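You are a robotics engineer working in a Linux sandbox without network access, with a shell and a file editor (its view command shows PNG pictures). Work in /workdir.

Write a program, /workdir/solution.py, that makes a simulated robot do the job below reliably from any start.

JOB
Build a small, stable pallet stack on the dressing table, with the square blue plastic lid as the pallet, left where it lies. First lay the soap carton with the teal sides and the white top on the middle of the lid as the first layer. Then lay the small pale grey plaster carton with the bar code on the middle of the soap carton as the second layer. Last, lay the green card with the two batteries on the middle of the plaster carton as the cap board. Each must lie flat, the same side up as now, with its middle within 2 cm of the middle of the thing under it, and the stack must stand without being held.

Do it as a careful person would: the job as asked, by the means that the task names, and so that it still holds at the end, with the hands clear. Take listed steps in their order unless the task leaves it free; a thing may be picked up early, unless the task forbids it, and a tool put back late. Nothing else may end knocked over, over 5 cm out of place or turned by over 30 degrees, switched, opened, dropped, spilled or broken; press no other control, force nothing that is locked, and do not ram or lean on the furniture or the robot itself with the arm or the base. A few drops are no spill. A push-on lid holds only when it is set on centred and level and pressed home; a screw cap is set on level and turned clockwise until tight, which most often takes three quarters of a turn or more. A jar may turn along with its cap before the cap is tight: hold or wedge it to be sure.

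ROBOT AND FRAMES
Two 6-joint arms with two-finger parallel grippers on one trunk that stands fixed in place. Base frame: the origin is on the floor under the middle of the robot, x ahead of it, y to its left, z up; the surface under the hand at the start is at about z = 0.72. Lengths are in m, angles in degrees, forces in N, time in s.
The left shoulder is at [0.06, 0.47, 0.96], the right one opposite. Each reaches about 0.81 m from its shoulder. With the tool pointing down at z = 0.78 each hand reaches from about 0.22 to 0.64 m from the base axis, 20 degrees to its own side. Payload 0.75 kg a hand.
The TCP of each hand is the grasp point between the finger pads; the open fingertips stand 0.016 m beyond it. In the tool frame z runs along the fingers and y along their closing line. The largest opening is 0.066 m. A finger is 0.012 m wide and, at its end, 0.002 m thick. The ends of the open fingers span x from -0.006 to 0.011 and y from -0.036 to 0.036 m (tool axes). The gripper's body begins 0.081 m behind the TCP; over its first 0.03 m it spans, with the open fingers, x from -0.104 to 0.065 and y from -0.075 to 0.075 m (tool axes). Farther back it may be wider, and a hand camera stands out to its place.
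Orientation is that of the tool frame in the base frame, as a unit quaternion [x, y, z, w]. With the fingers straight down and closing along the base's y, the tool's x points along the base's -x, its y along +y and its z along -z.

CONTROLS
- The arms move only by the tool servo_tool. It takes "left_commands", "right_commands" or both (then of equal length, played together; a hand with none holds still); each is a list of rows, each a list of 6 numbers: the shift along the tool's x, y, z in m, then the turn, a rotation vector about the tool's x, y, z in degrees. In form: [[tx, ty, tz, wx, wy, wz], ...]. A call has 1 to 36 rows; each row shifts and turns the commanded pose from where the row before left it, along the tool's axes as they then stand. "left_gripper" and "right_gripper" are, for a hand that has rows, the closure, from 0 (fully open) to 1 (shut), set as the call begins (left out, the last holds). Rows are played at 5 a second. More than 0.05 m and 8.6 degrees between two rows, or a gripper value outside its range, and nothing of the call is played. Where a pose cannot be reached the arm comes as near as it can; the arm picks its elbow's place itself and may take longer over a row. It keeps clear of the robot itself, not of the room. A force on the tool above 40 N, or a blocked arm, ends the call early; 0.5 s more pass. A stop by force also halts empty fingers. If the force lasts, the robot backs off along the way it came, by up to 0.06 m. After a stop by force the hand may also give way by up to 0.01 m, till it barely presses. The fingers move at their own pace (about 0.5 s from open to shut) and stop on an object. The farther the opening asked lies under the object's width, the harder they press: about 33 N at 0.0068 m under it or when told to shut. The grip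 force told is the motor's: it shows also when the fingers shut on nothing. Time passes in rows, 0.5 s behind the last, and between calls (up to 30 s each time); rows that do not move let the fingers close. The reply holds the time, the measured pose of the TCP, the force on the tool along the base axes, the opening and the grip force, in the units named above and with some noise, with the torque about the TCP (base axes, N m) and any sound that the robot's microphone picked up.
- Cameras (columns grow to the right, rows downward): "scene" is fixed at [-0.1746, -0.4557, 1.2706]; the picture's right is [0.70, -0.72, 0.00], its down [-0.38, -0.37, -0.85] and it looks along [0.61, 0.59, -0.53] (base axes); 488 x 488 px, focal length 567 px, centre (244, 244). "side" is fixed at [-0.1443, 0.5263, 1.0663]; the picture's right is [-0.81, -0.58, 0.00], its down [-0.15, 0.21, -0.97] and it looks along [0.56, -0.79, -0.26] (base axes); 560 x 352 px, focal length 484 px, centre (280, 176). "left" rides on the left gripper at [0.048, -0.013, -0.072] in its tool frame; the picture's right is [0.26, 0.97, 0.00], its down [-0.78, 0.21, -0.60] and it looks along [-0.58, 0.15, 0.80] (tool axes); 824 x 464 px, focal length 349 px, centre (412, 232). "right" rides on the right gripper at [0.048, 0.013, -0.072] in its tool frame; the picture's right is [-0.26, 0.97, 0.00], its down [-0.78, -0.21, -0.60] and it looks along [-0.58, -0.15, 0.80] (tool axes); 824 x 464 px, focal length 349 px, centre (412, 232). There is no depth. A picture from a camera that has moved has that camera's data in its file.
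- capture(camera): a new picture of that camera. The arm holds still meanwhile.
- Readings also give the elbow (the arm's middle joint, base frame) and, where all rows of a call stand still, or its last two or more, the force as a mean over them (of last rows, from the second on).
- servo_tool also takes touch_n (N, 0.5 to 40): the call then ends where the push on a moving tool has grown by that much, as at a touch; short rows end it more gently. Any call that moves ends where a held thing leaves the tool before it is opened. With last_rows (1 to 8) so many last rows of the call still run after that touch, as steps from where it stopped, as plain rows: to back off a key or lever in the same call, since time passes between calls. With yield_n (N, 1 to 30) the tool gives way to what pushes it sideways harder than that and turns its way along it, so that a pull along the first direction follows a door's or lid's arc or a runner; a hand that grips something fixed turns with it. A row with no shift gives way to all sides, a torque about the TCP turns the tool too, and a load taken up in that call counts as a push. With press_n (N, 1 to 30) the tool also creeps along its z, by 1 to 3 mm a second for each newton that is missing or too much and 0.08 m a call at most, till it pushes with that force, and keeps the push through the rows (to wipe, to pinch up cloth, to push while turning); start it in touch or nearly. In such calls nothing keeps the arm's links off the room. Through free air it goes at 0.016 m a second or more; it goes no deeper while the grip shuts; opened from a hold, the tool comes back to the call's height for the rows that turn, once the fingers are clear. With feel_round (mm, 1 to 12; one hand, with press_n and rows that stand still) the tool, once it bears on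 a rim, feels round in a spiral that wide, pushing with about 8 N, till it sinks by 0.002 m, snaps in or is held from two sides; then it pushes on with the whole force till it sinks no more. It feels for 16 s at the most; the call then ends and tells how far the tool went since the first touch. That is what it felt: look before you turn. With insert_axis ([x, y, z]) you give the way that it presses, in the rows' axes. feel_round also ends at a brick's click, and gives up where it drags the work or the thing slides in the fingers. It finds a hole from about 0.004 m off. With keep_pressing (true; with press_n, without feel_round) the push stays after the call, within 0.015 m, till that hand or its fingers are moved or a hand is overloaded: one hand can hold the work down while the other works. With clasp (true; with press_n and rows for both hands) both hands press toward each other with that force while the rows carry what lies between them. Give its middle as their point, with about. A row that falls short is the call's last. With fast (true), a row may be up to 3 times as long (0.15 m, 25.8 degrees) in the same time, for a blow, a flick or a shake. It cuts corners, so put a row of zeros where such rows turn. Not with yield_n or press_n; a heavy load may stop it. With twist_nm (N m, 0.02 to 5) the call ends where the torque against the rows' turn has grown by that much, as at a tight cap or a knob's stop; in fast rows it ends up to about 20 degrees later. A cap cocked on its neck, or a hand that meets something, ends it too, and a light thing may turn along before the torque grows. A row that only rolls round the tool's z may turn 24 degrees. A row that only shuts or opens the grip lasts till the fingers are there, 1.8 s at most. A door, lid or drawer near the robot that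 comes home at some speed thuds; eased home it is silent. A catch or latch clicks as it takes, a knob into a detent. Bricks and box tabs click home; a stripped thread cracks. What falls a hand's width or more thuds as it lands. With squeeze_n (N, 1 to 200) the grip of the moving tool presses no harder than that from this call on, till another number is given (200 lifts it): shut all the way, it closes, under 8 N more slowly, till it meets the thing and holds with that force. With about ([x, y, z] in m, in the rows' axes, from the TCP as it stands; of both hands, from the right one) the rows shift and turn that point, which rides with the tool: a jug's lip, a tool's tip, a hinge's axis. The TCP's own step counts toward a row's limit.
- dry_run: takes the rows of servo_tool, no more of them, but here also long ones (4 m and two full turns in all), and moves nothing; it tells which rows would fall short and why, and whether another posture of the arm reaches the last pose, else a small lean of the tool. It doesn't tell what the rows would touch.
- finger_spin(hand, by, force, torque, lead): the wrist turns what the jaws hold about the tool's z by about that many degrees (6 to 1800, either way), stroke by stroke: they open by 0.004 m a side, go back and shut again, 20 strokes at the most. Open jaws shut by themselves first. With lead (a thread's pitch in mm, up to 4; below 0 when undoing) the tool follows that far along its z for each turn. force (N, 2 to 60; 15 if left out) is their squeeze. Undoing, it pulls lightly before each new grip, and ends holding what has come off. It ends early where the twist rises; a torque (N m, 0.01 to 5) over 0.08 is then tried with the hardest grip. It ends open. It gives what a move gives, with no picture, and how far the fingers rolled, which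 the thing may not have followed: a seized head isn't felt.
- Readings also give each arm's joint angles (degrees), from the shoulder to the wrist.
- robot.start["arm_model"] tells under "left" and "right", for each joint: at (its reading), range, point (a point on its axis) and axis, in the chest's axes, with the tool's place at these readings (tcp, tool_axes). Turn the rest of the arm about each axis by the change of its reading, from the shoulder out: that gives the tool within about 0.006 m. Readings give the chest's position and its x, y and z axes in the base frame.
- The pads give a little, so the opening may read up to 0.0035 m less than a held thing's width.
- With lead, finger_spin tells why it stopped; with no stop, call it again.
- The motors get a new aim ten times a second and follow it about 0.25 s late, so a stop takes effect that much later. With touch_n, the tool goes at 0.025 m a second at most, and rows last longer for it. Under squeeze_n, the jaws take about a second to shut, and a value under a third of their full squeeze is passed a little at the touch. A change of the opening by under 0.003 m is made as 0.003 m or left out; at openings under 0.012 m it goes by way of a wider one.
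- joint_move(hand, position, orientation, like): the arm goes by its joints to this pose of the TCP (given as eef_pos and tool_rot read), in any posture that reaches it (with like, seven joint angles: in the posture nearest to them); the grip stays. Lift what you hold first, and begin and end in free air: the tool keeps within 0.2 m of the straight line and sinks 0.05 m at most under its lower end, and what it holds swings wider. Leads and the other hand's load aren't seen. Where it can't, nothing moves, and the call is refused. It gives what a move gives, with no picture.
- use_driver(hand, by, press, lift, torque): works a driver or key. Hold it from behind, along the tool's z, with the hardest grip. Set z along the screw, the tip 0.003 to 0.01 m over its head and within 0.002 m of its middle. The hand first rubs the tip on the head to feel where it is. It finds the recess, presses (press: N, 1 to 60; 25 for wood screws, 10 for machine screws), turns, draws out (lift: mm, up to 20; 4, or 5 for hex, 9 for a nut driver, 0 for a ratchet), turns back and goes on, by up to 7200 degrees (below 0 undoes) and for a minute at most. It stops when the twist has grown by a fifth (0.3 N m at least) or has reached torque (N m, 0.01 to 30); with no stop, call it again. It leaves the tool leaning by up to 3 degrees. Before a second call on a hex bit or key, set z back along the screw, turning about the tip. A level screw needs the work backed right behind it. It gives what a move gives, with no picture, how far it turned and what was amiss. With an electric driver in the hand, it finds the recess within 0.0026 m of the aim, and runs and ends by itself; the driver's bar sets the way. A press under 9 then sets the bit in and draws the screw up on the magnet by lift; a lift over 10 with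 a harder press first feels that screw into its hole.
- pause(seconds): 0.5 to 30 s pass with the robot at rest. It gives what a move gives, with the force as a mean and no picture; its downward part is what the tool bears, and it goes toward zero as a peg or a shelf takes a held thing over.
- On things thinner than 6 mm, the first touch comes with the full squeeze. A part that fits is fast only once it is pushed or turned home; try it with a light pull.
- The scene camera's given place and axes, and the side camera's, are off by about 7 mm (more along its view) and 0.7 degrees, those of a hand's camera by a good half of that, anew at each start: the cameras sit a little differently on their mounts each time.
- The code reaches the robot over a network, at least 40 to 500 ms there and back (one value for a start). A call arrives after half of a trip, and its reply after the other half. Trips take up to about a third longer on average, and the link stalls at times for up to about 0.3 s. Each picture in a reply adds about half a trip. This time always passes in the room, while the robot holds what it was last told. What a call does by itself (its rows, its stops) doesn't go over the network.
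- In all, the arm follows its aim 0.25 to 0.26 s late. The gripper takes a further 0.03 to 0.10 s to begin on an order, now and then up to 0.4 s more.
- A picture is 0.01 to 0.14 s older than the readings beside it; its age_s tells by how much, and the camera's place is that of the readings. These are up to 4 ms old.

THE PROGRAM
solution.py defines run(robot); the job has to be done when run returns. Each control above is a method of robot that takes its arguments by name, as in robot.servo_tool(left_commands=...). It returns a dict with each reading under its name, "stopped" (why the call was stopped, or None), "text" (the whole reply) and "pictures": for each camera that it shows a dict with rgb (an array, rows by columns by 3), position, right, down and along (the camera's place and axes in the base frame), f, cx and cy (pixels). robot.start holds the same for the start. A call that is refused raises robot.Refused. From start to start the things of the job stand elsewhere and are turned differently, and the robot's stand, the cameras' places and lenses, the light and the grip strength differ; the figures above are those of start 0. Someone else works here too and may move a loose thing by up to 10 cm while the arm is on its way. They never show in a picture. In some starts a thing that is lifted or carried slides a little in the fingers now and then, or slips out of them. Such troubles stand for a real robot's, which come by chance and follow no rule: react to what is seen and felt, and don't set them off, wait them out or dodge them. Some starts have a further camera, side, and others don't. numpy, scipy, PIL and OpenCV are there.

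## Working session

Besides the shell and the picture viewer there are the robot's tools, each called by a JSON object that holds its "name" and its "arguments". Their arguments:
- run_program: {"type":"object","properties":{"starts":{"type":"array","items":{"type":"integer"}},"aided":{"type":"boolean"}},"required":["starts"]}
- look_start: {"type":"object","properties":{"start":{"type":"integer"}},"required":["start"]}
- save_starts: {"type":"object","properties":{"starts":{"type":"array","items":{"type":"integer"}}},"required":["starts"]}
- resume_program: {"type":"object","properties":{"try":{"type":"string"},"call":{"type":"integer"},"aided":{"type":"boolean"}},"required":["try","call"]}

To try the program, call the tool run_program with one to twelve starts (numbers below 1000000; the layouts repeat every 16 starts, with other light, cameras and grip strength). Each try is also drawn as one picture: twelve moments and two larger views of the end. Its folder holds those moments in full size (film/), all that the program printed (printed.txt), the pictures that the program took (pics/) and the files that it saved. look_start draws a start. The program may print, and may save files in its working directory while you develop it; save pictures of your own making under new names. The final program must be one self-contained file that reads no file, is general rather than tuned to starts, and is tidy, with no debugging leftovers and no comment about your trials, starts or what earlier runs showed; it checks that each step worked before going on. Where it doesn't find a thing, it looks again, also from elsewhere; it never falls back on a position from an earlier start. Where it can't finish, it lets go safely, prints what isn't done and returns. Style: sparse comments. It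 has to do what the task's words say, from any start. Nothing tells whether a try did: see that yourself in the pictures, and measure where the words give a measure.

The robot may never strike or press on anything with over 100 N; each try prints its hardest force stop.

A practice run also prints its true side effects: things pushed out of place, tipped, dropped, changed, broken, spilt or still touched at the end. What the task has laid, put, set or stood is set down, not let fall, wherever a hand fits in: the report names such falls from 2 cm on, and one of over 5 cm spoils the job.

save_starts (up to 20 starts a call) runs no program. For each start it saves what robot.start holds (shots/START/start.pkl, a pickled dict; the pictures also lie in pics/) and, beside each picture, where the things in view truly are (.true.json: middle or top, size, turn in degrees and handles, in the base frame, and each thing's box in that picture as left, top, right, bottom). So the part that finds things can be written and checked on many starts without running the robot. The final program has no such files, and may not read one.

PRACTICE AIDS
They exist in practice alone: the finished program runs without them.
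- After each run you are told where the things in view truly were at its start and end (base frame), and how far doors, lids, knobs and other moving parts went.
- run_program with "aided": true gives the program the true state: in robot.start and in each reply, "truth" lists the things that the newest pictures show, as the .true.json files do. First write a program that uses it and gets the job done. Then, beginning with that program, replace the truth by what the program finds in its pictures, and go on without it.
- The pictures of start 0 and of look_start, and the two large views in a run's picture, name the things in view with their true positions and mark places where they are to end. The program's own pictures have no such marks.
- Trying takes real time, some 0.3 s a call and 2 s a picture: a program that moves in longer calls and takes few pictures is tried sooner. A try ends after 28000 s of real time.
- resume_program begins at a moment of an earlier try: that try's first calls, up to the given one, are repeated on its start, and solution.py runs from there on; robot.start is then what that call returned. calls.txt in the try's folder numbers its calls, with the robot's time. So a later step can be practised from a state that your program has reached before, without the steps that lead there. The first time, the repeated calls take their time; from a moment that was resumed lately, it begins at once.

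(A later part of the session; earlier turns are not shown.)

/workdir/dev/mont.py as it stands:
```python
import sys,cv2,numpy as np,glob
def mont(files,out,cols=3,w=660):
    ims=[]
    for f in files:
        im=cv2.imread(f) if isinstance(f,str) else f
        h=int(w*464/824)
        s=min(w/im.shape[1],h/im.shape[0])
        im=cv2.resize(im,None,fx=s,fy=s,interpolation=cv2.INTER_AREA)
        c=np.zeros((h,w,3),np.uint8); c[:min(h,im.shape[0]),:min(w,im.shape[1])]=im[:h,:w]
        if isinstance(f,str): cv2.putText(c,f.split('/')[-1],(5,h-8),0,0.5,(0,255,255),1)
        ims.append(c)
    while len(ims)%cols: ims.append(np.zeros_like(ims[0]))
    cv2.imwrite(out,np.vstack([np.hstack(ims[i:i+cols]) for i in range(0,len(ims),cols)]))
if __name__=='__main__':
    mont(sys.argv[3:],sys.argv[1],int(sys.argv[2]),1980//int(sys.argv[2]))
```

```bash
cd /workdir; cat > solution.py <<'E'
import numpy as np, pickle, time, itertools
from scipy.spatial.transform import Rotation as Rot

TABLE=0.72
UP=np.array([0,0,1.])
NAMES={'lid':'food box lid','soap':'soap box','plaster':'plaster box','card':'battery pack'}
H={'lid':0.009,'soap':0.035,'plaster':0.018,'card':0.016}
GRIP={'soap':(0,0.010,0.052,0.066,8),'plaster':(0,0.004,0.047,0.066,6),'card':(0.018,0.004,0.034,0.049,8)}
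LOG=[]
def rz(a): return Rot.from_euler('z',a,degrees=True).as_matrix()
def down(yaw,tilt=0,lean=0):
    return Rot.from_euler('ZYX',[yaw,-tilt,lean],degrees=True).as_matrix()@np.diag([-1.,1,-1])
def pose(R,p):
    T=np.eye(4); T[:3,:3]=R; T[:3,3]=p; return T
def up(T,d):
    T=T.copy(); T[2,3]+=d; return T
def back(T,x,z): return T@pose(np.eye(3),[x,0,-z])

class Arm:
    def __init__(s,robot,h):
        s.robot,s.h=robot,h
        m=robot.start['arm_model'][h]; P=np.array(m['point'])
        s.sh=P[1]+robot.start['chest position']
        s.l1,s.l2,s.l3=[np.linalg.norm(a) for a in (P[3]-P[1],P[5]-P[3],m['tcp']-P[5])]
        s.take(robot.start); s.cmd=s.read.copy()
    def take(s,r):
        s.r=r; s.read=pose(Rot.from_quat(r[s.h+'_tool_rot']).as_matrix(),r[s.h+'_eef_pos'])
    def joints(s,T):
        v=T[:3,3]-s.l3*T[:3,2]-s.sh; d=np.linalg.norm(v); r=np.hypot(v[0],v[1])
        if d>0.588 or r<0.15: return None
        el=np.arctan2(v[2],r)
        upper=np.pi/2-el-np.arccos((s.l1**2+d*d-s.l2**2)/(2*s.l1*d))
        fore=np.pi/2-el+np.arccos((s.l2**2+d*d-s.l1**2)/(2*s.l2*d))
        u=np.array([v[0],v[1],0])/r; t=np.array([-u[1],u[0],0])
        a=np.sin(fore)*u+np.cos(fore)*UP; b=np.cos(fore)*u-np.sin(fore)*UP
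        z=T[:3,2]; q5=np.arctan2(z@t,z@b); q6=np.arccos(z@a)
        t2=np.cos(q5)*t-np.sin(q5)*b
        q7=np.arctan2(np.cross(t2,T[:3,1])@z,t2@T[:3,1])
        q=np.degrees([np.arctan2(u[1],u[0]),upper,fore-upper,q5,q6,q7])
        if q[1]>78 or not 20<q[4]<120 or abs(q[5])>160: return None
        return q
    def move(s,T,step=0.025,hold=0,**k):
        A=s.cmd
        def az(T): v=T[:3,3]-s.sh; return np.degrees(np.arctan2(v[1],v[0]))
        def eul(T):
            e=Rot.from_matrix(T[:3,:3]@np.diag([-1.,1,-1])).as_euler('ZYX',degrees=True)
            e[0]=(e[0]-az(T)+180)%360-180+az(T); return e
        e0,e1=eul(A),eul(T)
        n=int(max(1,np.ceil(np.linalg.norm(T[:3,3]-A[:3,3])/step),np.ceil(np.abs(e1-e0).sum()/8)))
        rows=[];C=A
        for i in range(1,n+1):
            e=e0+(e1-e0)*i/n
            N=pose(down(e[0],-e[1],e[2]),A[:3,3]+(T[:3,3]-A[:3,3])*i/n)
            D=np.linalg.inv(C)@N; C=N
            rows.append([float(x) for x in np.r_[D[:3,3],Rot.from_matrix(D[:3,:3]).as_rotvec(degrees=True)]])
        rows+=[[0.]*6]*hold
        for i in range(0,len(rows),36):
            r=s.robot.servo_tool(**{s.h+'_commands':rows[i:i+36]},**k)
            LOG.append(dict(r,hand=s.h,cmd=T.copy(),kw=k))
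            s.take(r)
            if r['stopped']: print('STOP',r['stopped'])
        s.cmd=T.copy()
    def settle(s,T,tol=0.0015,n=4,**k):
        errs=[]
        for i in range(n):
            C=pose(T[:3,:3]@s.read[:3,:3].T@s.cmd[:3,:3],T[:3,3]+s.cmd[:3,3]-s.read[:3,3])
            s.move(C,**k)
            e=s.read[:3,3]-T[:3,3]; errs.append((e*1e3).round(1).tolist())
            if np.linalg.norm(e)<tol: break
        print('  settle',errs,'F',s.r[s.h+'_force'])
    def grip(s,gap,**k):
        s.move(s.cmd,hold=2,**{s.h+'_gripper':float(np.clip(1-gap/0.066,0,1))},**k)
        print('  grip',gap,s.r[s.h+'_finger_gap'],s.r[s.h+'_finger_force'])

def run(robot):
    arms={h:Arm(robot,h) for h in('left','right')}
    W={}
    def learn(r):
        for t in r['truth']:
            for k,n in NAMES.items():
                if t['name']==n:
                    T=pose(rz(t['yaw']),np.array(t['centre'])-[0,0,H[k]/2])
                    if k in W and np.linalg.norm(W[k][:3,3]-T[:3,3])>0.002: print('   moved',k,t['centre'],t['yaw'],t['tilt'])
                    W[k]=T
    def cap(c,tag):
        r=robot.capture(camera=c); learn(r)
        r=dict(r,tag=tag,read={h:a.r for h,a in arms.items()}); LOG.append(r)
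    learn(robot.start); LOG.append(dict(robot.start,tag='start'))
    def grasps(k):
        off,tip=GRIP[k][:2]
        for flip,tilt,lean in itertools.product((0,180),(0,10,20,30,-10,-20),(0,-8,8)):
            R=down(flip,tilt,lean)
            low=min((R@[x,y,0.016])[2] for x in(-.006,.011) for y in(-GRIP[k][2]/2,GRIP[k][2]/2))
            yield abs(tilt)/20+abs(lean)/5,pose(R,[off,0,tip-low])
    def ok(a,T):
        q=a.joints(T)
        return None if q is None or a.joints(back(T,0.02,0.08)) is None else abs(q[5])/200
    def direct(k,A,Bs):
        best=None
        for h,a in arms.items():
            for c,G in grasps(k):
                c1=ok(a,A@G)
                if c1 is None: continue
                for cb,B in Bs:
                    c2=ok(a,B@G)
                    if c2 is not None and (best is None or c+c1+c2+cb<best[0]): best=(c+c1+c2+cb,h,G,B)
        return best
    def goals(k,u):
        U=W[u]; out=[]
        for y in range(0,360,15):
            c=abs((y-45+45)%90-45)/30 if u=='lid' else abs((y+90)%180-90)/90
            out.append((c,U@pose(rz(y),[0,0,H[u]])@pose(np.eye(3),[-0.005*(k=='card'),0,0])))
        return out
    def park(h):
        a=arms[h]; s=1 if h=='left' else -1
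        if a.cmd[2,3]<0.88: a.move(up(back(a.cmd,0,0.03),0.86-a.cmd[2,3]))
        a.move(pose(down(-s*35),[0.33,s*0.30,0.93]),step=0.04)
    for k,u in(('soap','lid'),('plaster','soap'),('card','plaster')):
        for attempt in range(4):
            cap('scene','plan '+k)
            Bs=goals(k,u)
            if np.linalg.norm(W[k][:3,3]-Bs[0][1][:3,3])<0.018: break
            best=direct(k,W[k],Bs); relay=False
            if best is None or best[0]>3:
                alt=None
                for x in(0.35,0.38,0.41):
                    for y in np.arange(-0.06,0.13,0.03):
                        if any(np.hypot(x-W[o][0,3],y-W[o][1,3])<(0.125 if o=='lid' else 0.1) for o in W if o!=k): continue
                        for yaw in(-45,45,90,270,135,225):
                            M=pose(rz(yaw),[x,y,TABLE]); b=direct(k,M,Bs[::3])
                            a=b and direct(k,W[k],[(0,M)])
                            if a and(alt is None or a[0]+b[0]<alt[0]): alt=(a[0]+b[0],)+a[1:]
                if alt and(best is None or alt[0]+1.5<best[0]): best=alt; relay=True
            if best is None: print('no plan',k); break
            c,h,G,B=best; a=arms[h]; o='left' if h=='right' else 'right'
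            print(k,'hand',h,'cost',round(c,2),'relay',relay,'G',Rot.from_matrix(G[:3,:3]@np.diag([-1.,1,-1])).as_euler('ZYX',degrees=True).round(),'B',B[:3,3].round(3))
            park(o)
            if a.cmd[2,3]<0.84: a.move(up(back(a.cmd,0,0.03),0.84-a.cmd[2,3]))
            off,tip,w,gap,sq=GRIP[k]
            for i in range(3):
                A=W[k].copy()
                a.move(back(A@G,0.04 if k=='card' else 0.025,0.09),**{h+'_gripper':1-gap/0.066})
                cap(h,'look '+k)
                if np.linalg.norm(A[:3,3]-W[k][:3,3])<0.005: break
            a.settle(back(W[k]@G,0,0.04),n=2); cap(h,'near '+k)
            a.settle(W[k]@G,step=0.01); cap(h,'at '+k)
            a.grip(0,squeeze_n=sq); cap(h,'shut '+k)
            T=W[k]@G
            a.move(up(T,0.04),step=0.01); cap(h,'lifted '+k)
            if not relay: B=min((b for _,b in goals(k,u)),key=lambda b:np.abs(b-B).sum())
            z=max(T[2,3],(B@G)[2,3])+0.04
            P=B@G; d=T[:3,3]-P[:3,3]; d[2]=0
            Q=up(P,z-P[2,3]); Q[:3,3]+=d*min(1,0.1/np.linalg.norm(d))
            a.move(up(T,z-T[2,3])); a.move(Q,step=0.02); cap(h,'before '+k); cap('scene','before '+k)
            print('  gap',a.r[h+'_finger_gap'])
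            if a.r[h+'_finger_gap']<w-0.01:
                a.grip(0.066); park(h); continue
            if not relay: B=min((b for _,b in goals(k,u)),key=lambda b:np.abs(b-B).sum())
            P=B@G
            a.move(up(P,0.04),step=0.02); cap(h,'over '+k); cap(o,'watch '+k)
            a.settle(up(P,0.012),n=2,step=0.01); cap(h,'low '+k)
            a.settle(up(P,-0.002),n=3,step=0.005); cap(h,'down '+k)
            a.grip(0.066 if k!='card' else 0.055); cap(h,'open '+k)
            a.move(back(a.cmd,0,0.06),step=0.01)
            a.move(back(P,0.03,0.10)); cap(h,'check '+k)
    park('left'); park('right'); cap('scene','end')
    for r in LOG:
        if 'read' in r: r['read']={h:{a:b for a,b in v.items() if a.startswith(h)} for h,v in r['read'].items()}
    pickle.dump(LOG,open('log.pkl','wb'))
E
cp solution.py dev/aided1.py
```

```text
(no output)
```

{"name": "run_program", "arguments": {"starts": [1], "aided": true}}

```text
start 1: the program ran to its end; ended at 124 s after 101 calls; force stops 0; side effects: none; picture: runs/004_start1/film.png
truly, at the start (base frame, m): soap box middle [0.409, 0.123, 0.737], turned -90.0 degrees; food box lid middle [0.387, -0.037, 0.724], turned -104.0 degrees; plaster box middle [0.537, 0.081, 0.729], turned 25.0 degrees; battery pack middle [0.411, -0.294, 0.728], turned 0.0 degrees; toner cap middle [0.638, -0.166, 0.844], turned -40.0 degrees; toner bottle middle [0.638, -0.166, 0.79], turned -40.0 degrees; eye cream jar lid middle [0.656, -0.213, 0.762], turned -90.0 degrees; coral lip tint cap middle [0.65, -0.087, 0.804], turned -78.0 degrees; sun cream tube middle [0.662, -0.131, 0.779], turned 105.0 degrees; eye cream jar middle [0.656, -0.213, 0.745], turned -90.0 degrees; powder brush middle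 [0.623, 0.083, 0.732], turned -32.0 degrees; violet perfume cap middle [0.69, -0.163, 0.788], turned -40.0 degrees; powder compact lid middle [0.664, -0.287, 0.739], turned to -0.0 degrees (shut 0.0, open 110.0); baby oil cap middle [0.724, -0.217, 0.837], turned -82.0 degrees; coral lip tint middle [0.65, -0.087, 0.758], turned -78.0 degrees; powder compact middle [0.664, -0.287, 0.729], turned -90.0 degrees
truly, at the end (base frame, m): soap box middle [0.39, -0.04, 0.746], turned -59.0 degrees; food box lid middle [0.387, -0.037, 0.724], turned -104.0 degrees; plaster box middle [0.39, -0.036, 0.773], turned -56.0 degrees; battery pack middle [0.386, -0.035, 0.79], turned 125.0 degrees; toner cap middle [0.638, -0.166, 0.844], turned -40.0 degrees; lip tint cap middle [0.383, -0.629, 0.803], turned -65.0 degrees; toner bottle middle [0.638, -0.166, 0.79], turned -40.0 degrees; eye cream jar lid middle [0.656, -0.213, 0.762], turned -90.0 degrees; television power button middle [0.581, -0.53, 0.759], slid to -0.0 (shut 0.0, open 0.002); powder compact lid middle [0.664, -0.287, 0.739], turned to -0.0 degrees (shut 0.0, open 110.0); eye cream jar middle [0.656, -0.213, 0.745], turned -90.0 degrees; powder compact middle [0.664, -0.287, 0.729], turned -90.0 degrees; cloudy pouch middle [0.65, -0.425, 0.726]; cotton pad box middle [0.542, -0.599, 0.775], turned -90.0 degrees; sun cream tube middle [0.662, -0.131, 0.779], turned 105.0 degrees; coral lip tint cap middle [0.65, -0.087, 0.804], turned -78.0 degrees
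truly, parts that move: powder compact lid turns from 0 (shut) to 110 (open) degrees: -0 at the start, -0 to -0 on the way, -0 at the end; television power button slides from 0 (shut) to 2 (open) mm: -0 at the start, -0 to -0 on the way, -0 at the end; top chest drawer slides from 0 (shut) to 328 (open) mm: 0 at the start, 0 to 0 on the way, 0 at the end
soap hand left cost 0.79 relay False G [  0. -10.   0.] B [ 0.387 -0.037  0.728]
  settle [[-0.8, 2.7, -4.5], [-0.6, 1.2, -4.2]] F [-7.2, 7.1, 1.3]
  settle [[1.0, -0.3, 7.1], [2.3, -2.8, 0.9], [1.5, -1.9, -0.3], [0.0, -0.7, -1.2]] F [4.4, -3.1, 1.3]
  grip 0 0.0526 5.0
   moved soap [0.404, 0.127, 0.765] -90.0 1
   moved soap [0.404, 0.065, 0.791] -59.0 1
  gap 0.0526
   moved soap [0.391, -0.035, 0.79] -60.0 1
  settle [[-0.5, -0.7, 0.6]] F [-14.4, 23.0, 4.3]
   moved soap [0.389, -0.038, 0.76] -59.0 1
  settle [[-0.3, -1.4, 0.9], [0.4, -2.5, 0.6], [0.1, -2.5, -0.7]] F [14.5, -23.1, 3.5]
   moved soap [0.39, -0.04, 0.746] -59.0 0
  grip 0.066 0.0655 0.0
plaster hand left cost 1.95 relay False G [  0. -30.   0.] B [ 0.39  -0.04   0.764]
  settle [[-0.6, 1.4, -0.3]] F [-18.2, 20.6, 4.7]
  settle [[0.7, -0.6, 1.0]] F [-20.1, 20.3, 7.5]
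  grip 0 0.0464 6.6
   moved plaster [0.536, 0.083, 0.729] 26.0 0
   moved plaster [0.53, 0.089, 0.748] 28.0 1
   moved plaster [0.466, 0.032, 0.801] -56.0 3
  gap 0.0464
   moved plaster [0.39, -0.028, 0.801] -56.0 3
  settle [[2.2, -3.4, 19.7], [3.0, -4.4, 5.8]] F [2.4, -3.7, 6.1]
   moved plaster [0.396, -0.038, 0.794] -56.0 5
  settle [[-0.6, -1.2, 0.5]] F [2.9, -4.9, 6.1]
   moved plaster [0.392, -0.034, 0.775] -56.0 4
  grip 0.066 0.0659 0.1
   moved plaster [0.393, -0.034, 0.773] -56.0 0
card hand right cost 0.48 relay False G [0. 0. 0.] B [ 0.396 -0.038  0.782]
  settle [[1.3, 2.3, 0.5], [4.6, 1.8, -0.6]] F [1.4, 1.5, 3.8]
  settle [[2.2, -0.9, 3.2], [-0.3, -0.9, -0.4]] F [-1.8, -0.8, 4.4]
  grip 0 0.0355 8.1
   moved card [0.411, -0.296, 0.728] 0.0 0
   moved card [0.407, -0.298, 0.758] 0.0 1
   moved card [0.413, -0.133, 0.836] 123.0 1
  gap 0.0355
   moved card [0.397, -0.032, 0.836] 123.0 1
  settle [[1.4, 1.0, 3.2], [-0.0, 0.9, -0.4]] F [2.8, 3.7, 3.5]
   moved card [0.394, -0.03, 0.804] 123.0 1
  settle [[-0.8, 0.2, 0.1]] F [-9.5, -13.3, 3.8]
   moved card [0.394, -0.031, 0.79] 123.0 1
  grip 0.055 0.0542 0.1
   moved plaster [0.39, -0.036, 0.773] -56.0 0
   moved card [0.387, -0.035, 0.79] 124.0 0
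```

View /workdir/runs/004_start1/film.png

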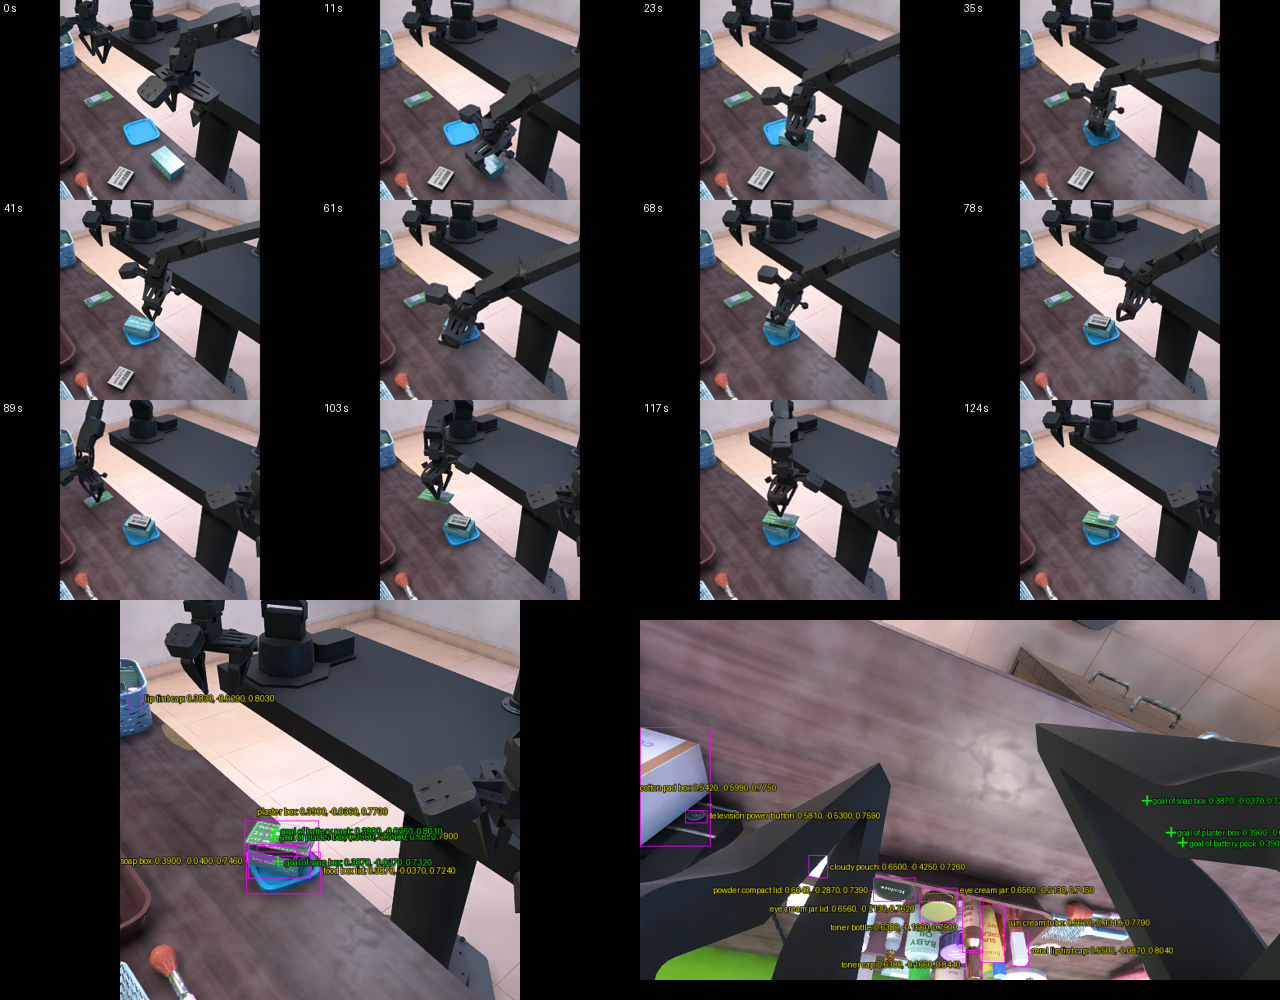

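```bash
cd /workdir; cat > dev/show.py <<'E'
import pickle,sys,cv2,numpy as np
sys.path.insert(0,'dev')
from mont import mont
L=pickle.load(open(sys.argv[1]+'/log.pkl','rb'))
tags=sys.argv[2].split(',')
ims=[]
for r in L:
    if r.get('tag','').split(' ')[0] in tags:
        for c,p in r['pictures'].items():
            if c=='scene' and 'scene' not in tags: continue
            im=p['rgb'][...,::-1].copy(); cv2.putText(im,r['tag']+' '+c,(5,450),0,0.9,(0,255,255),2); ims.append(im)
mont(ims,'dev/o.png',int(sys.argv[3]),1980//int(sys.argv[3]))
E
python3 dev/show.py runs/004_start1 look,at,before,over,check 5; du -sh runs/*; df -h . | tail -1
```

```text
5.5M	runs/002_start0
26M	runs/003_start0
77M	runs/004_start1
/dev/vda        252G  1.6G   80G   2% /
```

View /workdir/dev/o.png

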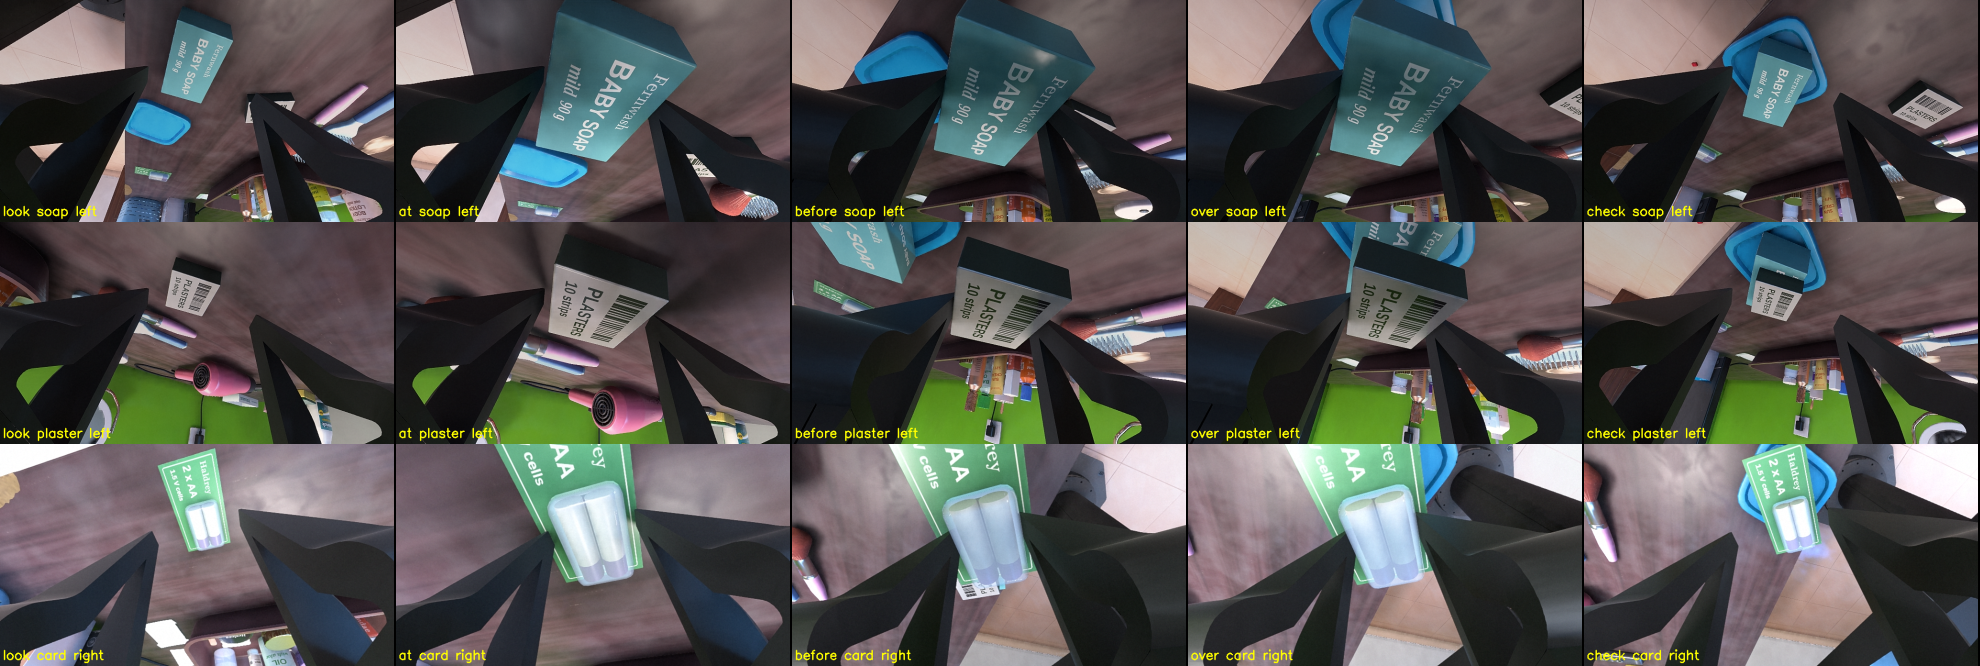

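```bash
cd /workdir; sed -i 's/^LOG=\[\]/LOG=[]\nF=open("notes.txt","w")\nimport builtins\ndef print(*a): builtins.print(*a,file=F,flush=True)/' solution.py; head -12 solution.py | tail -5
```

```text
GRIP={'soap':(0,0.010,0.052,0.066,8),'plaster':(0,0.004,0.047,0.066,6),'card':(0.018,0.004,0.034,0.049,8)}
LOG=[]
F=open("notes.txt","w")
import builtins
def print(*a): builtins.print(*a,file=F,flush=True)
```

{"name": "run_program", "arguments": {"starts": [16,18,19,20,21,22,24,29], "aided": true}}

```text
start 16: the program ran to its end; ended at 108 s after 107 calls; force stops 0; side effects: none; picture: runs/005_start16/film.png
truly, at the start (base frame, m): soap box middle [0.361, 0.122, 0.737], turned -90.0 degrees; food box lid middle [0.444, -0.152, 0.724], turned -86.0 degrees; plaster box middle [0.5, -0.03, 0.729], turned 104.0 degrees; battery pack middle [0.321, -0.213, 0.728], turned 0.0 degrees; toner cap middle [0.588, -0.166, 0.844], turned -40.0 degrees; baby oil cap middle [0.674, -0.217, 0.837], turned -82.0 degrees; toner bottle middle [0.588, -0.166, 0.79], turned -40.0 degrees; eye cream jar lid middle [0.606, -0.213, 0.762], turned -90.0 degrees; powder compact lid middle [0.614, -0.287, 0.739], turned to -0.0 degrees (shut 0.0, open 110.0); violet perfume cap middle [0.64, -0.163, 0.788], turned -40.0 degrees; eye cream jar middle [0.606, -0.213, 0.745], turned -90.0 degrees; powder compact middle [0.614, -0.287, 0.729], turned -90.0 degrees; powder brush middle [0.573, 0.083, 0.732], turned -32.0 degrees; sun cream tube middle [0.612, -0.131, 0.779], turned 105.0 degrees; coral lip tint cap middle [0.6, -0.087, 0.804], turned -78.0 degrees; baby oil bottle middle [0.674, -0.217, 0.785], turned -82.0 degrees
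truly, at the end (base frame, m): soap box middle [0.446, -0.161, 0.746], turned 136.0 degrees; food box lid middle [0.443, -0.15, 0.724], turned -86.0 degrees; plaster box middle [0.449, -0.171, 0.773], turned -47.0 degrees; battery pack middle [0.439, -0.175, 0.79], turned -50.0 degrees; toner cap middle [0.594, -0.153, 0.844], turned -45.0 degrees; eye cream jar lid middle [0.607, -0.202, 0.762], turned -95.0 degrees; toner bottle middle [0.594, -0.153, 0.79], turned -45.0 degrees; powder compact lid middle [0.609, -0.276, 0.739], turned to -0.0 degrees (shut 0.0, open 110.0); powder compact middle [0.609, -0.276, 0.729], turned -95.0 degrees; television power button middle [0.531, -0.53, 0.759], slid to -0.0 (shut 0.0, open 0.002); eye cream jar middle [0.607, -0.202, 0.745], turned -95.0 degrees; emery board middle [0.622, -0.329, 0.725], turned -5.0 degrees; cloudy pouch middle [0.6, -0.425, 0.726]; baby oil cap middle [0.675, -0.211, 0.837], turned -87.0 degrees; cotton pad box middle [0.493, -0.599, 0.775], turned -90.0 degrees; violet perfume cap middle [0.646, -0.155, 0.788], turned -45.0 degrees
truly, parts that move: powder compact lid turns from 0 (shut) to 110 (open) degrees: -0 at the start, -0 to -0 on the way, -0 at the end; top chest drawer slides from 0 (shut) to 328 (open) mm: 0 at the start, 0 to 0 on the way, 0 at the end; middle chest drawer slides from 0 (shut) to 328 (open) mm: 0 at the start, 0 to 0 on the way, 0 at the end; television power button slides from 0 (shut) to 2 (open) mm: -0 at the start, -0 to -0 on the way, -0 at the end

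start 18: the program ran to its end; ended at 169 s after 137 calls; force stops 0; side effects: none; picture: runs/005_start18/film.png
truly, at the start (base frame, m): soap box middle [0.433, 0.11, 0.737], turned -90.0 degrees; food box lid middle [0.327, -0.167, 0.724], turned 74.0 degrees; plaster box middle [0.433, -0.019, 0.729], turned -83.0 degrees; battery pack middle [0.484, -0.315, 0.728], turned 0.0 degrees; toner cap middle [0.588, -0.216, 0.844], turned -40.0 degrees; toner bottle middle [0.588, -0.216, 0.79], turned -40.0 degrees; baby oil cap middle [0.674, -0.267, 0.837], turned -82.0 degrees; eye cream jar lid middle [0.606, -0.263, 0.762], turned -90.0 degrees; coral lip tint cap middle [0.6, -0.137, 0.804], turned -78.0 degrees; violet perfume cap middle [0.64, -0.213, 0.788], turned -40.0 degrees; sun cream tube middle [0.612, -0.181, 0.779], turned 105.0 degrees; eye cream jar middle [0.606, -0.263, 0.745], turned -90.0 degrees; serum cap middle [0.657, -0.143, 0.81], turned -160.0 degrees; powder compact lid middle [0.613, -0.337, 0.739], turned to -0.0 degrees (shut 0.0, open 110.0); baby oil bottle middle [0.674, -0.267, 0.785], turned -82.0 degrees; violet perfume middle [0.64, -0.213, 0.759], turned -40.0 degrees
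truly, at the end (base frame, m): soap box middle [0.327, -0.174, 0.746], turned -153.0 degrees; food box lid middle [0.328, -0.166, 0.724], turned 74.0 degrees; plaster box middle [0.329, -0.172, 0.773], turned -155.0 degrees; battery pack middle [0.321, -0.18, 0.79], turned 23.0 degrees; toner cap middle [0.588, -0.216, 0.844], turned -40.0 degrees; toner bottle middle [0.588, -0.216, 0.79], turned -40.0 degrees; eye cream jar lid middle [0.606, -0.263, 0.762], turned -90.0 degrees; eye cream jar middle [0.606, -0.263, 0.745], turned -90.0 degrees; coral lip tint cap middle [0.6, -0.137, 0.804], turned -78.0 degrees; sun cream tube middle [0.612, -0.181, 0.779], turned 105.0 degrees; powder compact lid middle [0.613, -0.337, 0.739], turned to -0.0 degrees (shut 0.0, open 110.0); powder compact middle [0.614, -0.337, 0.729], turned -90.0 degrees; violet perfume cap middle [0.64, -0.213, 0.788], turned -40.0 degrees; baby oil cap middle [0.674, -0.267, 0.837], turned -82.0 degrees; coral lip tint middle [0.6, -0.137, 0.758], turned -78.0 degrees; sun cream tube cap middle [0.612, -0.181, 0.733], turned 105.0 degrees
truly, parts that move: powder compact lid turns from 0 (shut) to 110 (open) degrees: -0 at the start, -0 to -0 on the way, -0 at the end; top chest drawer slides from 0 (shut) to 328 (open) mm: 0 at the start, 0 to 0 on the way, 0 at the end; hair dryer switch slides from 0 (shut) to 14 (open) mm: -0 at the start, -0 to -0 on the way, -0 at the end; middle chest drawer slides from 0 (shut) to 328 (open) mm: 0 at the start, 0 to 0 on the way, 0 at the end

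start 19: the program ran to its end; ended at 165 s after 161 calls; force stops 0; side effects: none; picture: runs/005_start19/film.png
truly, at the start (base frame, m): soap box middle [0.308, 0.164, 0.737], turned -90.0 degrees; food box lid middle [0.415, -0.173, 0.724], turned 53.0 degrees; plaster box middle [0.463, 0.052, 0.729], turned 150.0 degrees; battery pack middle [0.347, -0.344, 0.728], turned 0.0 degrees; toner cap middle [0.588, -0.166, 0.844], turned -40.0 degrees; toner bottle middle [0.588, -0.166, 0.79], turned -40.0 degrees; coral lip tint cap middle [0.6, -0.087, 0.804], turned -78.0 degrees; eye cream jar lid middle [0.606, -0.213, 0.762], turned -90.0 degrees; sun cream tube middle [0.612, -0.131, 0.779], turned 105.0 degrees; violet perfume cap middle [0.64, -0.163, 0.788], turned -40.0 degrees; eye cream jar middle [0.606, -0.213, 0.745], turned -90.0 degrees; coral lip tint middle [0.6, -0.087, 0.758], turned -78.0 degrees; baby oil cap middle [0.674, -0.217, 0.837], turned -82.0 degrees; sun cream tube cap middle [0.612, -0.131, 0.733], turned 105.0 degrees; serum cap middle [0.657, -0.093, 0.81], turned -160.0 degrees; powder compact lid middle [0.614, -0.287, 0.739], turned to -0.0 degrees (shut 0.0, open 110.0)
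truly, at the end (base frame, m): soap box middle [0.418, -0.181, 0.746], turned -169.0 degrees; food box lid middle [0.411, -0.179, 0.724], turned 54.0 degrees; plaster box middle [0.422, -0.185, 0.773], turned 13.0 degrees; battery pack middle [0.418, -0.189, 0.79], turned 14.0 degrees; toner cap middle [0.588, -0.166, 0.844], turned -40.0 degrees; toner bottle middle [0.588, -0.166, 0.79], turned -40.0 degrees; eye cream jar lid middle [0.606, -0.213, 0.762], turned -90.0 degrees; powder compact lid middle [0.614, -0.287, 0.739], turned to -0.0 degrees (shut 0.0, open 110.0); eye cream jar middle [0.606, -0.213, 0.745], turned -90.0 degrees; powder compact middle [0.614, -0.287, 0.729], turned -90.0 degrees; television power button middle [0.531, -0.53, 0.759], slid to -0.0 (shut 0.0, open 0.002); cloudy pouch middle [0.6, -0.425, 0.726]; sun cream tube middle [0.612, -0.131, 0.779], turned 105.0 degrees; emery board middle [0.632, -0.339, 0.725], turned 0.0 degrees; baby oil cap middle [0.674, -0.217, 0.837], turned -82.0 degrees; coral lip tint cap middle [0.6, -0.087, 0.804], turned -78.0 degrees
truly, parts that move: powder compact lid turns from 0 (shut) to 110 (open) degrees: -0 at the start, -0 to -0 on the way, -0 at the end; top chest drawer slides from 0 (shut) to 328 (open) mm: 0 at the start, 0 to 0 on the way, 0 at the end; television power button slides from 0 (shut) to 2 (open) mm: -0 at the start, -0 to -0 on the way, -0 at the end

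start 20: the program ran to its end; ended at 98 s after 106 calls; force stops 0; side effects: none; picture: runs/005_start20/film.png
truly, at the start (base frame, m): soap box middle [0.327, 0.247, 0.737], turned -90.0 degrees; food box lid middle [0.376, -0.063, 0.724], turned -90.0 degrees; plaster box middle [0.464, 0.052, 0.729], turned -50.0 degrees; battery pack middle [0.446, -0.158, 0.728], turned 0.0 degrees; hair dryer middle [0.708, 0.393, 0.754], turned 90.0 degrees; toner cap middle [0.588, -0.116, 0.844], turned -40.0 degrees; hair dryer switch middle [0.726, 0.34, 0.769], slid to -0.0 (shut 0.0, open 0.014); powder brush middle [0.573, 0.133, 0.732], turned -32.0 degrees; coral lip tint cap middle [0.6, -0.037, 0.804], turned -78.0 degrees; toner bottle middle [0.588, -0.116, 0.79], turned -40.0 degrees; hair brush middle [0.635, 0.13, 0.732], turned -86.0 degrees; sun cream tube middle [0.612, -0.081, 0.779], turned 105.0 degrees; coral lip tint middle [0.6, -0.037, 0.758], turned -78.0 degrees; eye cream jar lid middle [0.606, -0.163, 0.762], turned -90.0 degrees; violet perfume cap middle [0.64, -0.113, 0.788], turned -40.0 degrees; serum cap middle [0.657, -0.043, 0.81], turned -160.0 degrees
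truly, at the end (base frame, m): soap box middle [0.367, -0.06, 0.746], turned -47.0 degrees; food box lid middle [0.363, -0.058, 0.724], turned -92.0 degrees; plaster box middle [0.368, -0.056, 0.773], turned -49.0 degrees; battery pack middle [0.378, -0.063, 0.79], turned 131.0 degrees; television power button middle [0.531, -0.48, 0.759], slid to -0.0 (shut 0.0, open 0.002); toner cap middle [0.588, -0.116, 0.844], turned -40.0 degrees; cotton pad box middle [0.493, -0.549, 0.775], turned -90.0 degrees; cloudy pouch middle [0.6, -0.375, 0.726]; powder compact lid middle [0.614, -0.237, 0.739], turned to -0.0 degrees (shut 0.0, open 110.0); eye cream jar lid middle [0.606, -0.163, 0.762], turned -90.0 degrees; toner bottle middle [0.588, -0.116, 0.79], turned -40.0 degrees; powder compact middle [0.614, -0.237, 0.729], turned -90.0 degrees; eye cream jar middle [0.606, -0.163, 0.745], turned -90.0 degrees; emery board middle [0.632, -0.289, 0.725], turned 0.0 degrees; powder brush middle [0.573, 0.133, 0.732], turned -32.0 degrees; baby oil cap middle [0.674, -0.167, 0.837], turned -82.0 degrees
truly, parts that move: hair dryer switch slides from 0 (shut) to 14 (open) mm: -0 at the start, -0 to -0 on the way, -0 at the end; powder compact lid turns from 0 (shut) to 110 (open) degrees: -0 at the start, -0 to -0 on the way, -0 at the end; top chest drawer slides from 0 (shut) to 328 (open) mm: 0 at the start, 0 to 0 on the way, 0 at the end; television power button slides from 0 (shut) to 2 (open) mm: -0 at the start, -0 to -0 on the way, -0 at the end

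start 21: the program ran to its end; ended at 106 s after 104 calls; force stops 0; side effects: none; picture: runs/005_start21/film.png
truly, at the start (base frame, m): soap box middle [0.302, 0.117, 0.737], turned -90.0 degrees; food box lid middle [0.333, -0.126, 0.724], turned -145.0 degrees; plaster box middle [0.441, 0.047, 0.729], turned 95.0 degrees; battery pack middle [0.381, -0.271, 0.728], turned 0.0 degrees; toner cap middle [0.588, -0.216, 0.844], turned -40.0 degrees; toner bottle middle [0.588, -0.216, 0.79], turned -40.0 degrees; coral lip tint cap middle [0.6, -0.137, 0.804], turned -78.0 degrees; powder brush middle [0.573, 0.033, 0.732], turned -32.0 degrees; sun cream tube middle [0.612, -0.181, 0.779], turned 105.0 degrees; eye cream jar lid middle [0.606, -0.263, 0.762], turned -90.0 degrees; baby oil cap middle [0.674, -0.267, 0.837], turned -82.0 degrees; coral lip tint middle [0.6, -0.137, 0.758], turned -78.0 degrees; hair dryer middle [0.708, 0.293, 0.754], turned 90.0 degrees; serum cap middle [0.657, -0.143, 0.81], turned -160.0 degrees; eye cream jar middle [0.606, -0.263, 0.745], turned -90.0 degrees; sun cream tube cap middle [0.612, -0.181, 0.733], turned 105.0 degrees
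truly, at the end (base frame, m): soap box middle [0.322, -0.12, 0.746], turned -100.0 degrees; food box lid middle [0.333, -0.118, 0.724], turned -147.0 degrees; plaster box middle [0.313, -0.123, 0.773], turned 110.0 degrees; battery pack middle [0.317, -0.128, 0.79], turned 109.0 degrees; toner cap middle [0.588, -0.216, 0.844], turned -40.0 degrees; toner bottle middle [0.588, -0.216, 0.79], turned -40.0 degrees; eye cream jar lid middle [0.606, -0.263, 0.762], turned -90.0 degrees; eye cream jar middle [0.606, -0.263, 0.745], turned -90.0 degrees; coral lip tint cap middle [0.6, -0.137, 0.804], turned -78.0 degrees; sun cream tube middle [0.612, -0.181, 0.779], turned 105.0 degrees; powder compact lid middle [0.613, -0.337, 0.739], turned to -0.0 degrees (shut 0.0, open 110.0); violet perfume cap middle [0.64, -0.213, 0.788], turned -40.0 degrees; baby oil cap middle [0.674, -0.267, 0.837], turned -82.0 degrees; coral lip tint middle [0.6, -0.137, 0.758], turned -78.0 degrees; sun cream tube cap middle [0.612, -0.181, 0.733], turned 105.0 degrees; violet perfume middle [0.64, -0.213, 0.759], turned -40.0 degrees
truly, parts that move: channel down button slides from 0 (shut) to 2 (open) mm: -0 at the start, -0 to -0 on the way, -0 at the end; top chest drawer slides from 0 (shut) to 328 (open) mm: 0 at the start, 0 to 0 on the way, 0 at the end; middle chest drawer slides from 0 (shut) to 328 (open) mm: 0 at the start, 0 to 0 on the way, 0 at the end; hair dryer switch slides from 0 (shut) to 14 (open) mm: -0 at the start, -0 to -0 on the way, -0 at the end; powder compact lid turns from 0 (shut) to 110 (open) degrees: -0 at the start, -0 to -0 on the way, -0 at the end

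start 22: the program ran to its end; ended at 246 s after 208 calls; force stops 2, the hardest at 48 N; side effects: battery pack was dropped, not set down; picture: runs/005_start22/film.png
truly, at the start (base frame, m): soap box middle [0.425, 0.165, 0.737], turned -90.0 degrees; food box lid middle [0.396, -0.133, 0.724], turned -125.0 degrees; plaster box middle [0.505, 0.06, 0.729], turned 69.0 degrees; battery pack middle [0.374, -0.272, 0.728], turned 0.0 degrees; toner cap middle [0.588, -0.166, 0.844], turned -40.0 degrees; toner bottle middle [0.588, -0.166, 0.79], turned -40.0 degrees; coral lip tint cap middle [0.6, -0.087, 0.804], turned -78.0 degrees; eye cream jar lid middle [0.606, -0.213, 0.762], turned -90.0 degrees; sun cream tube middle [0.612, -0.131, 0.779], turned 105.0 degrees; violet perfume cap middle [0.64, -0.163, 0.788], turned -40.0 degrees; baby oil cap middle [0.674, -0.217, 0.837], turned -82.0 degrees; eye cream jar middle [0.606, -0.213, 0.745], turned -90.0 degrees; coral lip tint middle [0.6, -0.087, 0.758], turned -78.0 degrees; serum cap middle [0.657, -0.093, 0.81], turned -160.0 degrees; powder compact lid middle [0.614, -0.287, 0.739], turned to -0.0 degrees (shut 0.0, open 110.0); sun cream tube cap middle [0.612, -0.131, 0.733], turned 105.0 degrees
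truly, at the end (base frame, m): soap box middle [0.369, -0.108, 0.745], turned -172.0 degrees; food box lid middle [0.384, -0.112, 0.724], turned -128.0 degrees; plaster box middle [0.384, -0.11, 0.771], turned 139.0 degrees; battery pack middle [0.374, -0.296, 0.728], turned 87.0 degrees; toner cap middle [0.588, -0.166, 0.844], turned -40.0 degrees; toner bottle middle [0.588, -0.166, 0.79], turned -40.0 degrees; eye cream jar lid middle [0.606, -0.213, 0.762], turned -90.0 degrees; hair dryer middle [0.708, 0.343, 0.754], turned 90.0 degrees; eye cream jar middle [0.606, -0.213, 0.745], turned -90.0 degrees; coral lip tint cap middle [0.6, -0.087, 0.804], turned -78.0 degrees; powder compact lid middle [0.614, -0.287, 0.739], turned to -0.0 degrees (shut 0.0, open 110.0); sun cream tube middle [0.612, -0.131, 0.779], turned 105.0 degrees; baby oil cap middle [0.674, -0.217, 0.837], turned -82.0 degrees; powder brush middle [0.573, 0.083, 0.732], turned -32.0 degrees; violet perfume cap middle [0.64, -0.163, 0.788], turned -40.0 degrees; top chest drawer middle [0.462, 0.139, 0.588], slid to 0.0 (shut 0.0, open 0.328)
truly, parts that move: powder compact lid turns from 0 (shut) to 110 (open) degrees: -0 at the start, -0 to -0 on the way, -0 at the end; television power button slides from 0 (shut) to 2 (open) mm: -0 at the start, -0 to -0 on the way, -0 at the end; top chest drawer slides from 0 (shut) to 328 (open) mm: 0 at the start, 0 to 0 on the way, 0 at the end; hair dryer switch slides from 0 (shut) to 14 (open) mm: -0 at the start, -0 to -0 on the way, -0 at the end; hair mist bottle button slides from 0 (shut) to 5 (open) mm: -0 at the start, -0 to -0 on the way, -0 at the end

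start 24: the program ran to its end; ended at 268 s after 243 calls; force stops 1, the hardest at 40 N; side effects: plaster box tipped; picture: runs/005_start24/film.png
truly, at the start (base frame, m): soap box middle [0.407, 0.146, 0.737], turned -90.0 degrees; food box lid middle [0.458, -0.132, 0.724], turned -121.0 degrees; plaster box middle [0.47, 0.028, 0.729], turned 121.0 degrees; battery pack middle [0.388, -0.335, 0.728], turned 0.0 degrees; toner cap middle [0.588, -0.166, 0.844], turned -40.0 degrees; toner bottle middle [0.588, -0.166, 0.79], turned -40.0 degrees; coral lip tint cap middle [0.6, -0.087, 0.804], turned -78.0 degrees; powder brush middle [0.573, 0.083, 0.732], turned -32.0 degrees; sun cream tube middle [0.612, -0.131, 0.779], turned 105.0 degrees; eye cream jar lid middle [0.606, -0.213, 0.762], turned -90.0 degrees; violet perfume cap middle [0.64, -0.163, 0.788], turned -40.0 degrees; coral lip tint middle [0.6, -0.087, 0.758], turned -78.0 degrees; baby oil cap middle [0.674, -0.217, 0.837], turned -82.0 degrees; eye cream jar middle [0.606, -0.213, 0.745], turned -90.0 degrees; serum cap middle [0.657, -0.093, 0.81], turned -160.0 degrees; sun cream tube cap middle [0.612, -0.131, 0.733], turned 105.0 degrees
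truly, at the end (base frame, m): soap box middle [0.478, -0.125, 0.746], turned -174.0 degrees; food box lid middle [0.469, -0.13, 0.724], turned -121.0 degrees; plaster box middle [0.456, -0.036, 0.729], turned 2.0 degrees; battery pack middle [0.465, -0.129, 0.772], turned -1.0 degrees; toner cap middle [0.588, -0.166, 0.844], turned -40.0 degrees; toner bottle middle [0.588, -0.166, 0.79], turned -40.0 degrees; eye cream jar lid middle [0.606, -0.213, 0.762], turned -90.0 degrees; television power button middle [0.531, -0.53, 0.759], slid to -0.0 (shut 0.0, open 0.002); powder compact lid middle [0.614, -0.287, 0.739], turned to -0.0 degrees (shut 0.0, open 110.0); eye cream jar middle [0.606, -0.213, 0.745], turned -90.0 degrees; cloudy pouch middle [0.6, -0.425, 0.726]; cotton pad box middle [0.492, -0.599, 0.775], turned -90.0 degrees; emery board middle [0.632, -0.339, 0.725], turned 0.0 degrees; baby oil cap middle [0.674, -0.217, 0.837], turned -82.0 degrees; sun cream tube middle [0.612, -0.131, 0.779], turned 105.0 degrees; violet perfume cap middle [0.64, -0.163, 0.788], turned -40.0 degrees
truly, parts that move: powder compact lid turns from 0 (shut) to 110 (open) degrees: -0 at the start, -0 to -0 on the way, -0 at the end; television power button slides from 0 (shut) to 2 (open) mm: -0 at the start, -0 to -0 on the way, -0 at the end; hair dryer switch slides from 0 (shut) to 14 (open) mm: -0 at the start, -0 to -0 on the way, -0 at the end; top chest drawer slides from 0 (shut) to 328 (open) mm: 0 at the start, 0 to 0 on the way, 0 at the end

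start 29: the program ran to its end; ended at 188 s after 198 calls; force stops 1, the hardest at 40 N; side effects: none; picture: runs/005_start29/film.png
truly, at the start (base frame, m): soap box middle [0.321, 0.136, 0.737], turned -90.0 degrees; food box lid middle [0.369, -0.177, 0.724], turned 146.0 degrees; plaster box middle [0.444, -0.047, 0.729], turned -107.0 degrees; battery pack middle [0.33, -0.405, 0.728], turned 0.0 degrees; toner cap middle [0.538, -0.216, 0.844], turned -40.0 degrees; baby oil cap middle [0.624, -0.267, 0.837], turned -82.0 degrees; eye cream jar lid middle [0.556, -0.263, 0.762], turned -90.0 degrees; toner bottle middle [0.538, -0.216, 0.79], turned -40.0 degrees; powder compact lid middle [0.563, -0.337, 0.739], turned to -0.0 degrees (shut 0.0, open 110.0); powder compact middle [0.564, -0.337, 0.729], turned -90.0 degrees; eye cream jar middle [0.556, -0.263, 0.745], turned -90.0 degrees; violet perfume cap middle [0.59, -0.213, 0.788], turned -40.0 degrees; baby oil bottle middle [0.624, -0.267, 0.785], turned -82.0 degrees; sun cream tube middle [0.562, -0.181, 0.779], turned 105.0 degrees; emery board middle [0.582, -0.389, 0.725], turned 0.0 degrees; coral lip tint cap middle [0.55, -0.137, 0.804], turned -78.0 degrees
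truly, at the end (base frame, m): soap box middle [0.362, -0.196, 0.746], turned -166.0 degrees; food box lid middle [0.356, -0.189, 0.724], turned 146.0 degrees; plaster box middle [0.365, -0.203, 0.773], turned -162.0 degrees; battery pack middle [0.365, -0.213, 0.79], turned 21.0 degrees; toner cap middle [0.538, -0.216, 0.844], turned -40.0 degrees; toner bottle middle [0.538, -0.216, 0.79], turned -40.0 degrees; eye cream jar lid middle [0.556, -0.263, 0.762], turned -90.0 degrees; coral lip tint cap middle [0.55, -0.137, 0.804], turned -78.0 degrees; eye cream jar middle [0.556, -0.263, 0.745], turned -90.0 degrees; sun cream tube middle [0.562, -0.181, 0.779], turned 105.0 degrees; baby oil cap middle [0.624, -0.267, 0.837], turned -82.0 degrees; powder compact lid middle [0.563, -0.337, 0.739], turned to -0.0 degrees (shut 0.0, open 110.0); violet perfume cap middle [0.59, -0.213, 0.788], turned -40.0 degrees; powder compact middle [0.564, -0.337, 0.729], turned -90.0 degrees; coral lip tint middle [0.55, -0.137, 0.758], turned -78.0 degrees; hair dryer middle [0.658, 0.293, 0.754], turned 90.0 degrees
truly, parts that move: powder compact lid turns from 0 (shut) to 110 (open) degrees: -0 at the start, -0 to -0 on the way, -0 at the end; top chest drawer slides from 0 (shut) to 328 (open) mm: 0 at the start, 0 to 0 on the way, 0 at the end; hair dryer switch slides from 0 (shut) to 14 (open) mm: -0 at the start, -0 to -0 on the way, -0 at the end; middle chest drawer slides from 0 (shut) to 328 (open) mm: 0 at the start, 0 to 0 on the way, 0 at the end; channel up button slides from 0 (shut) to 2 (open) mm: -0 at the start, -0 to -0 on the way, -0 at the end; television power button slides from 0 (shut) to 2 (open) mm: -0 at the start, -0 to -0 on the way, -0 at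 the end
```

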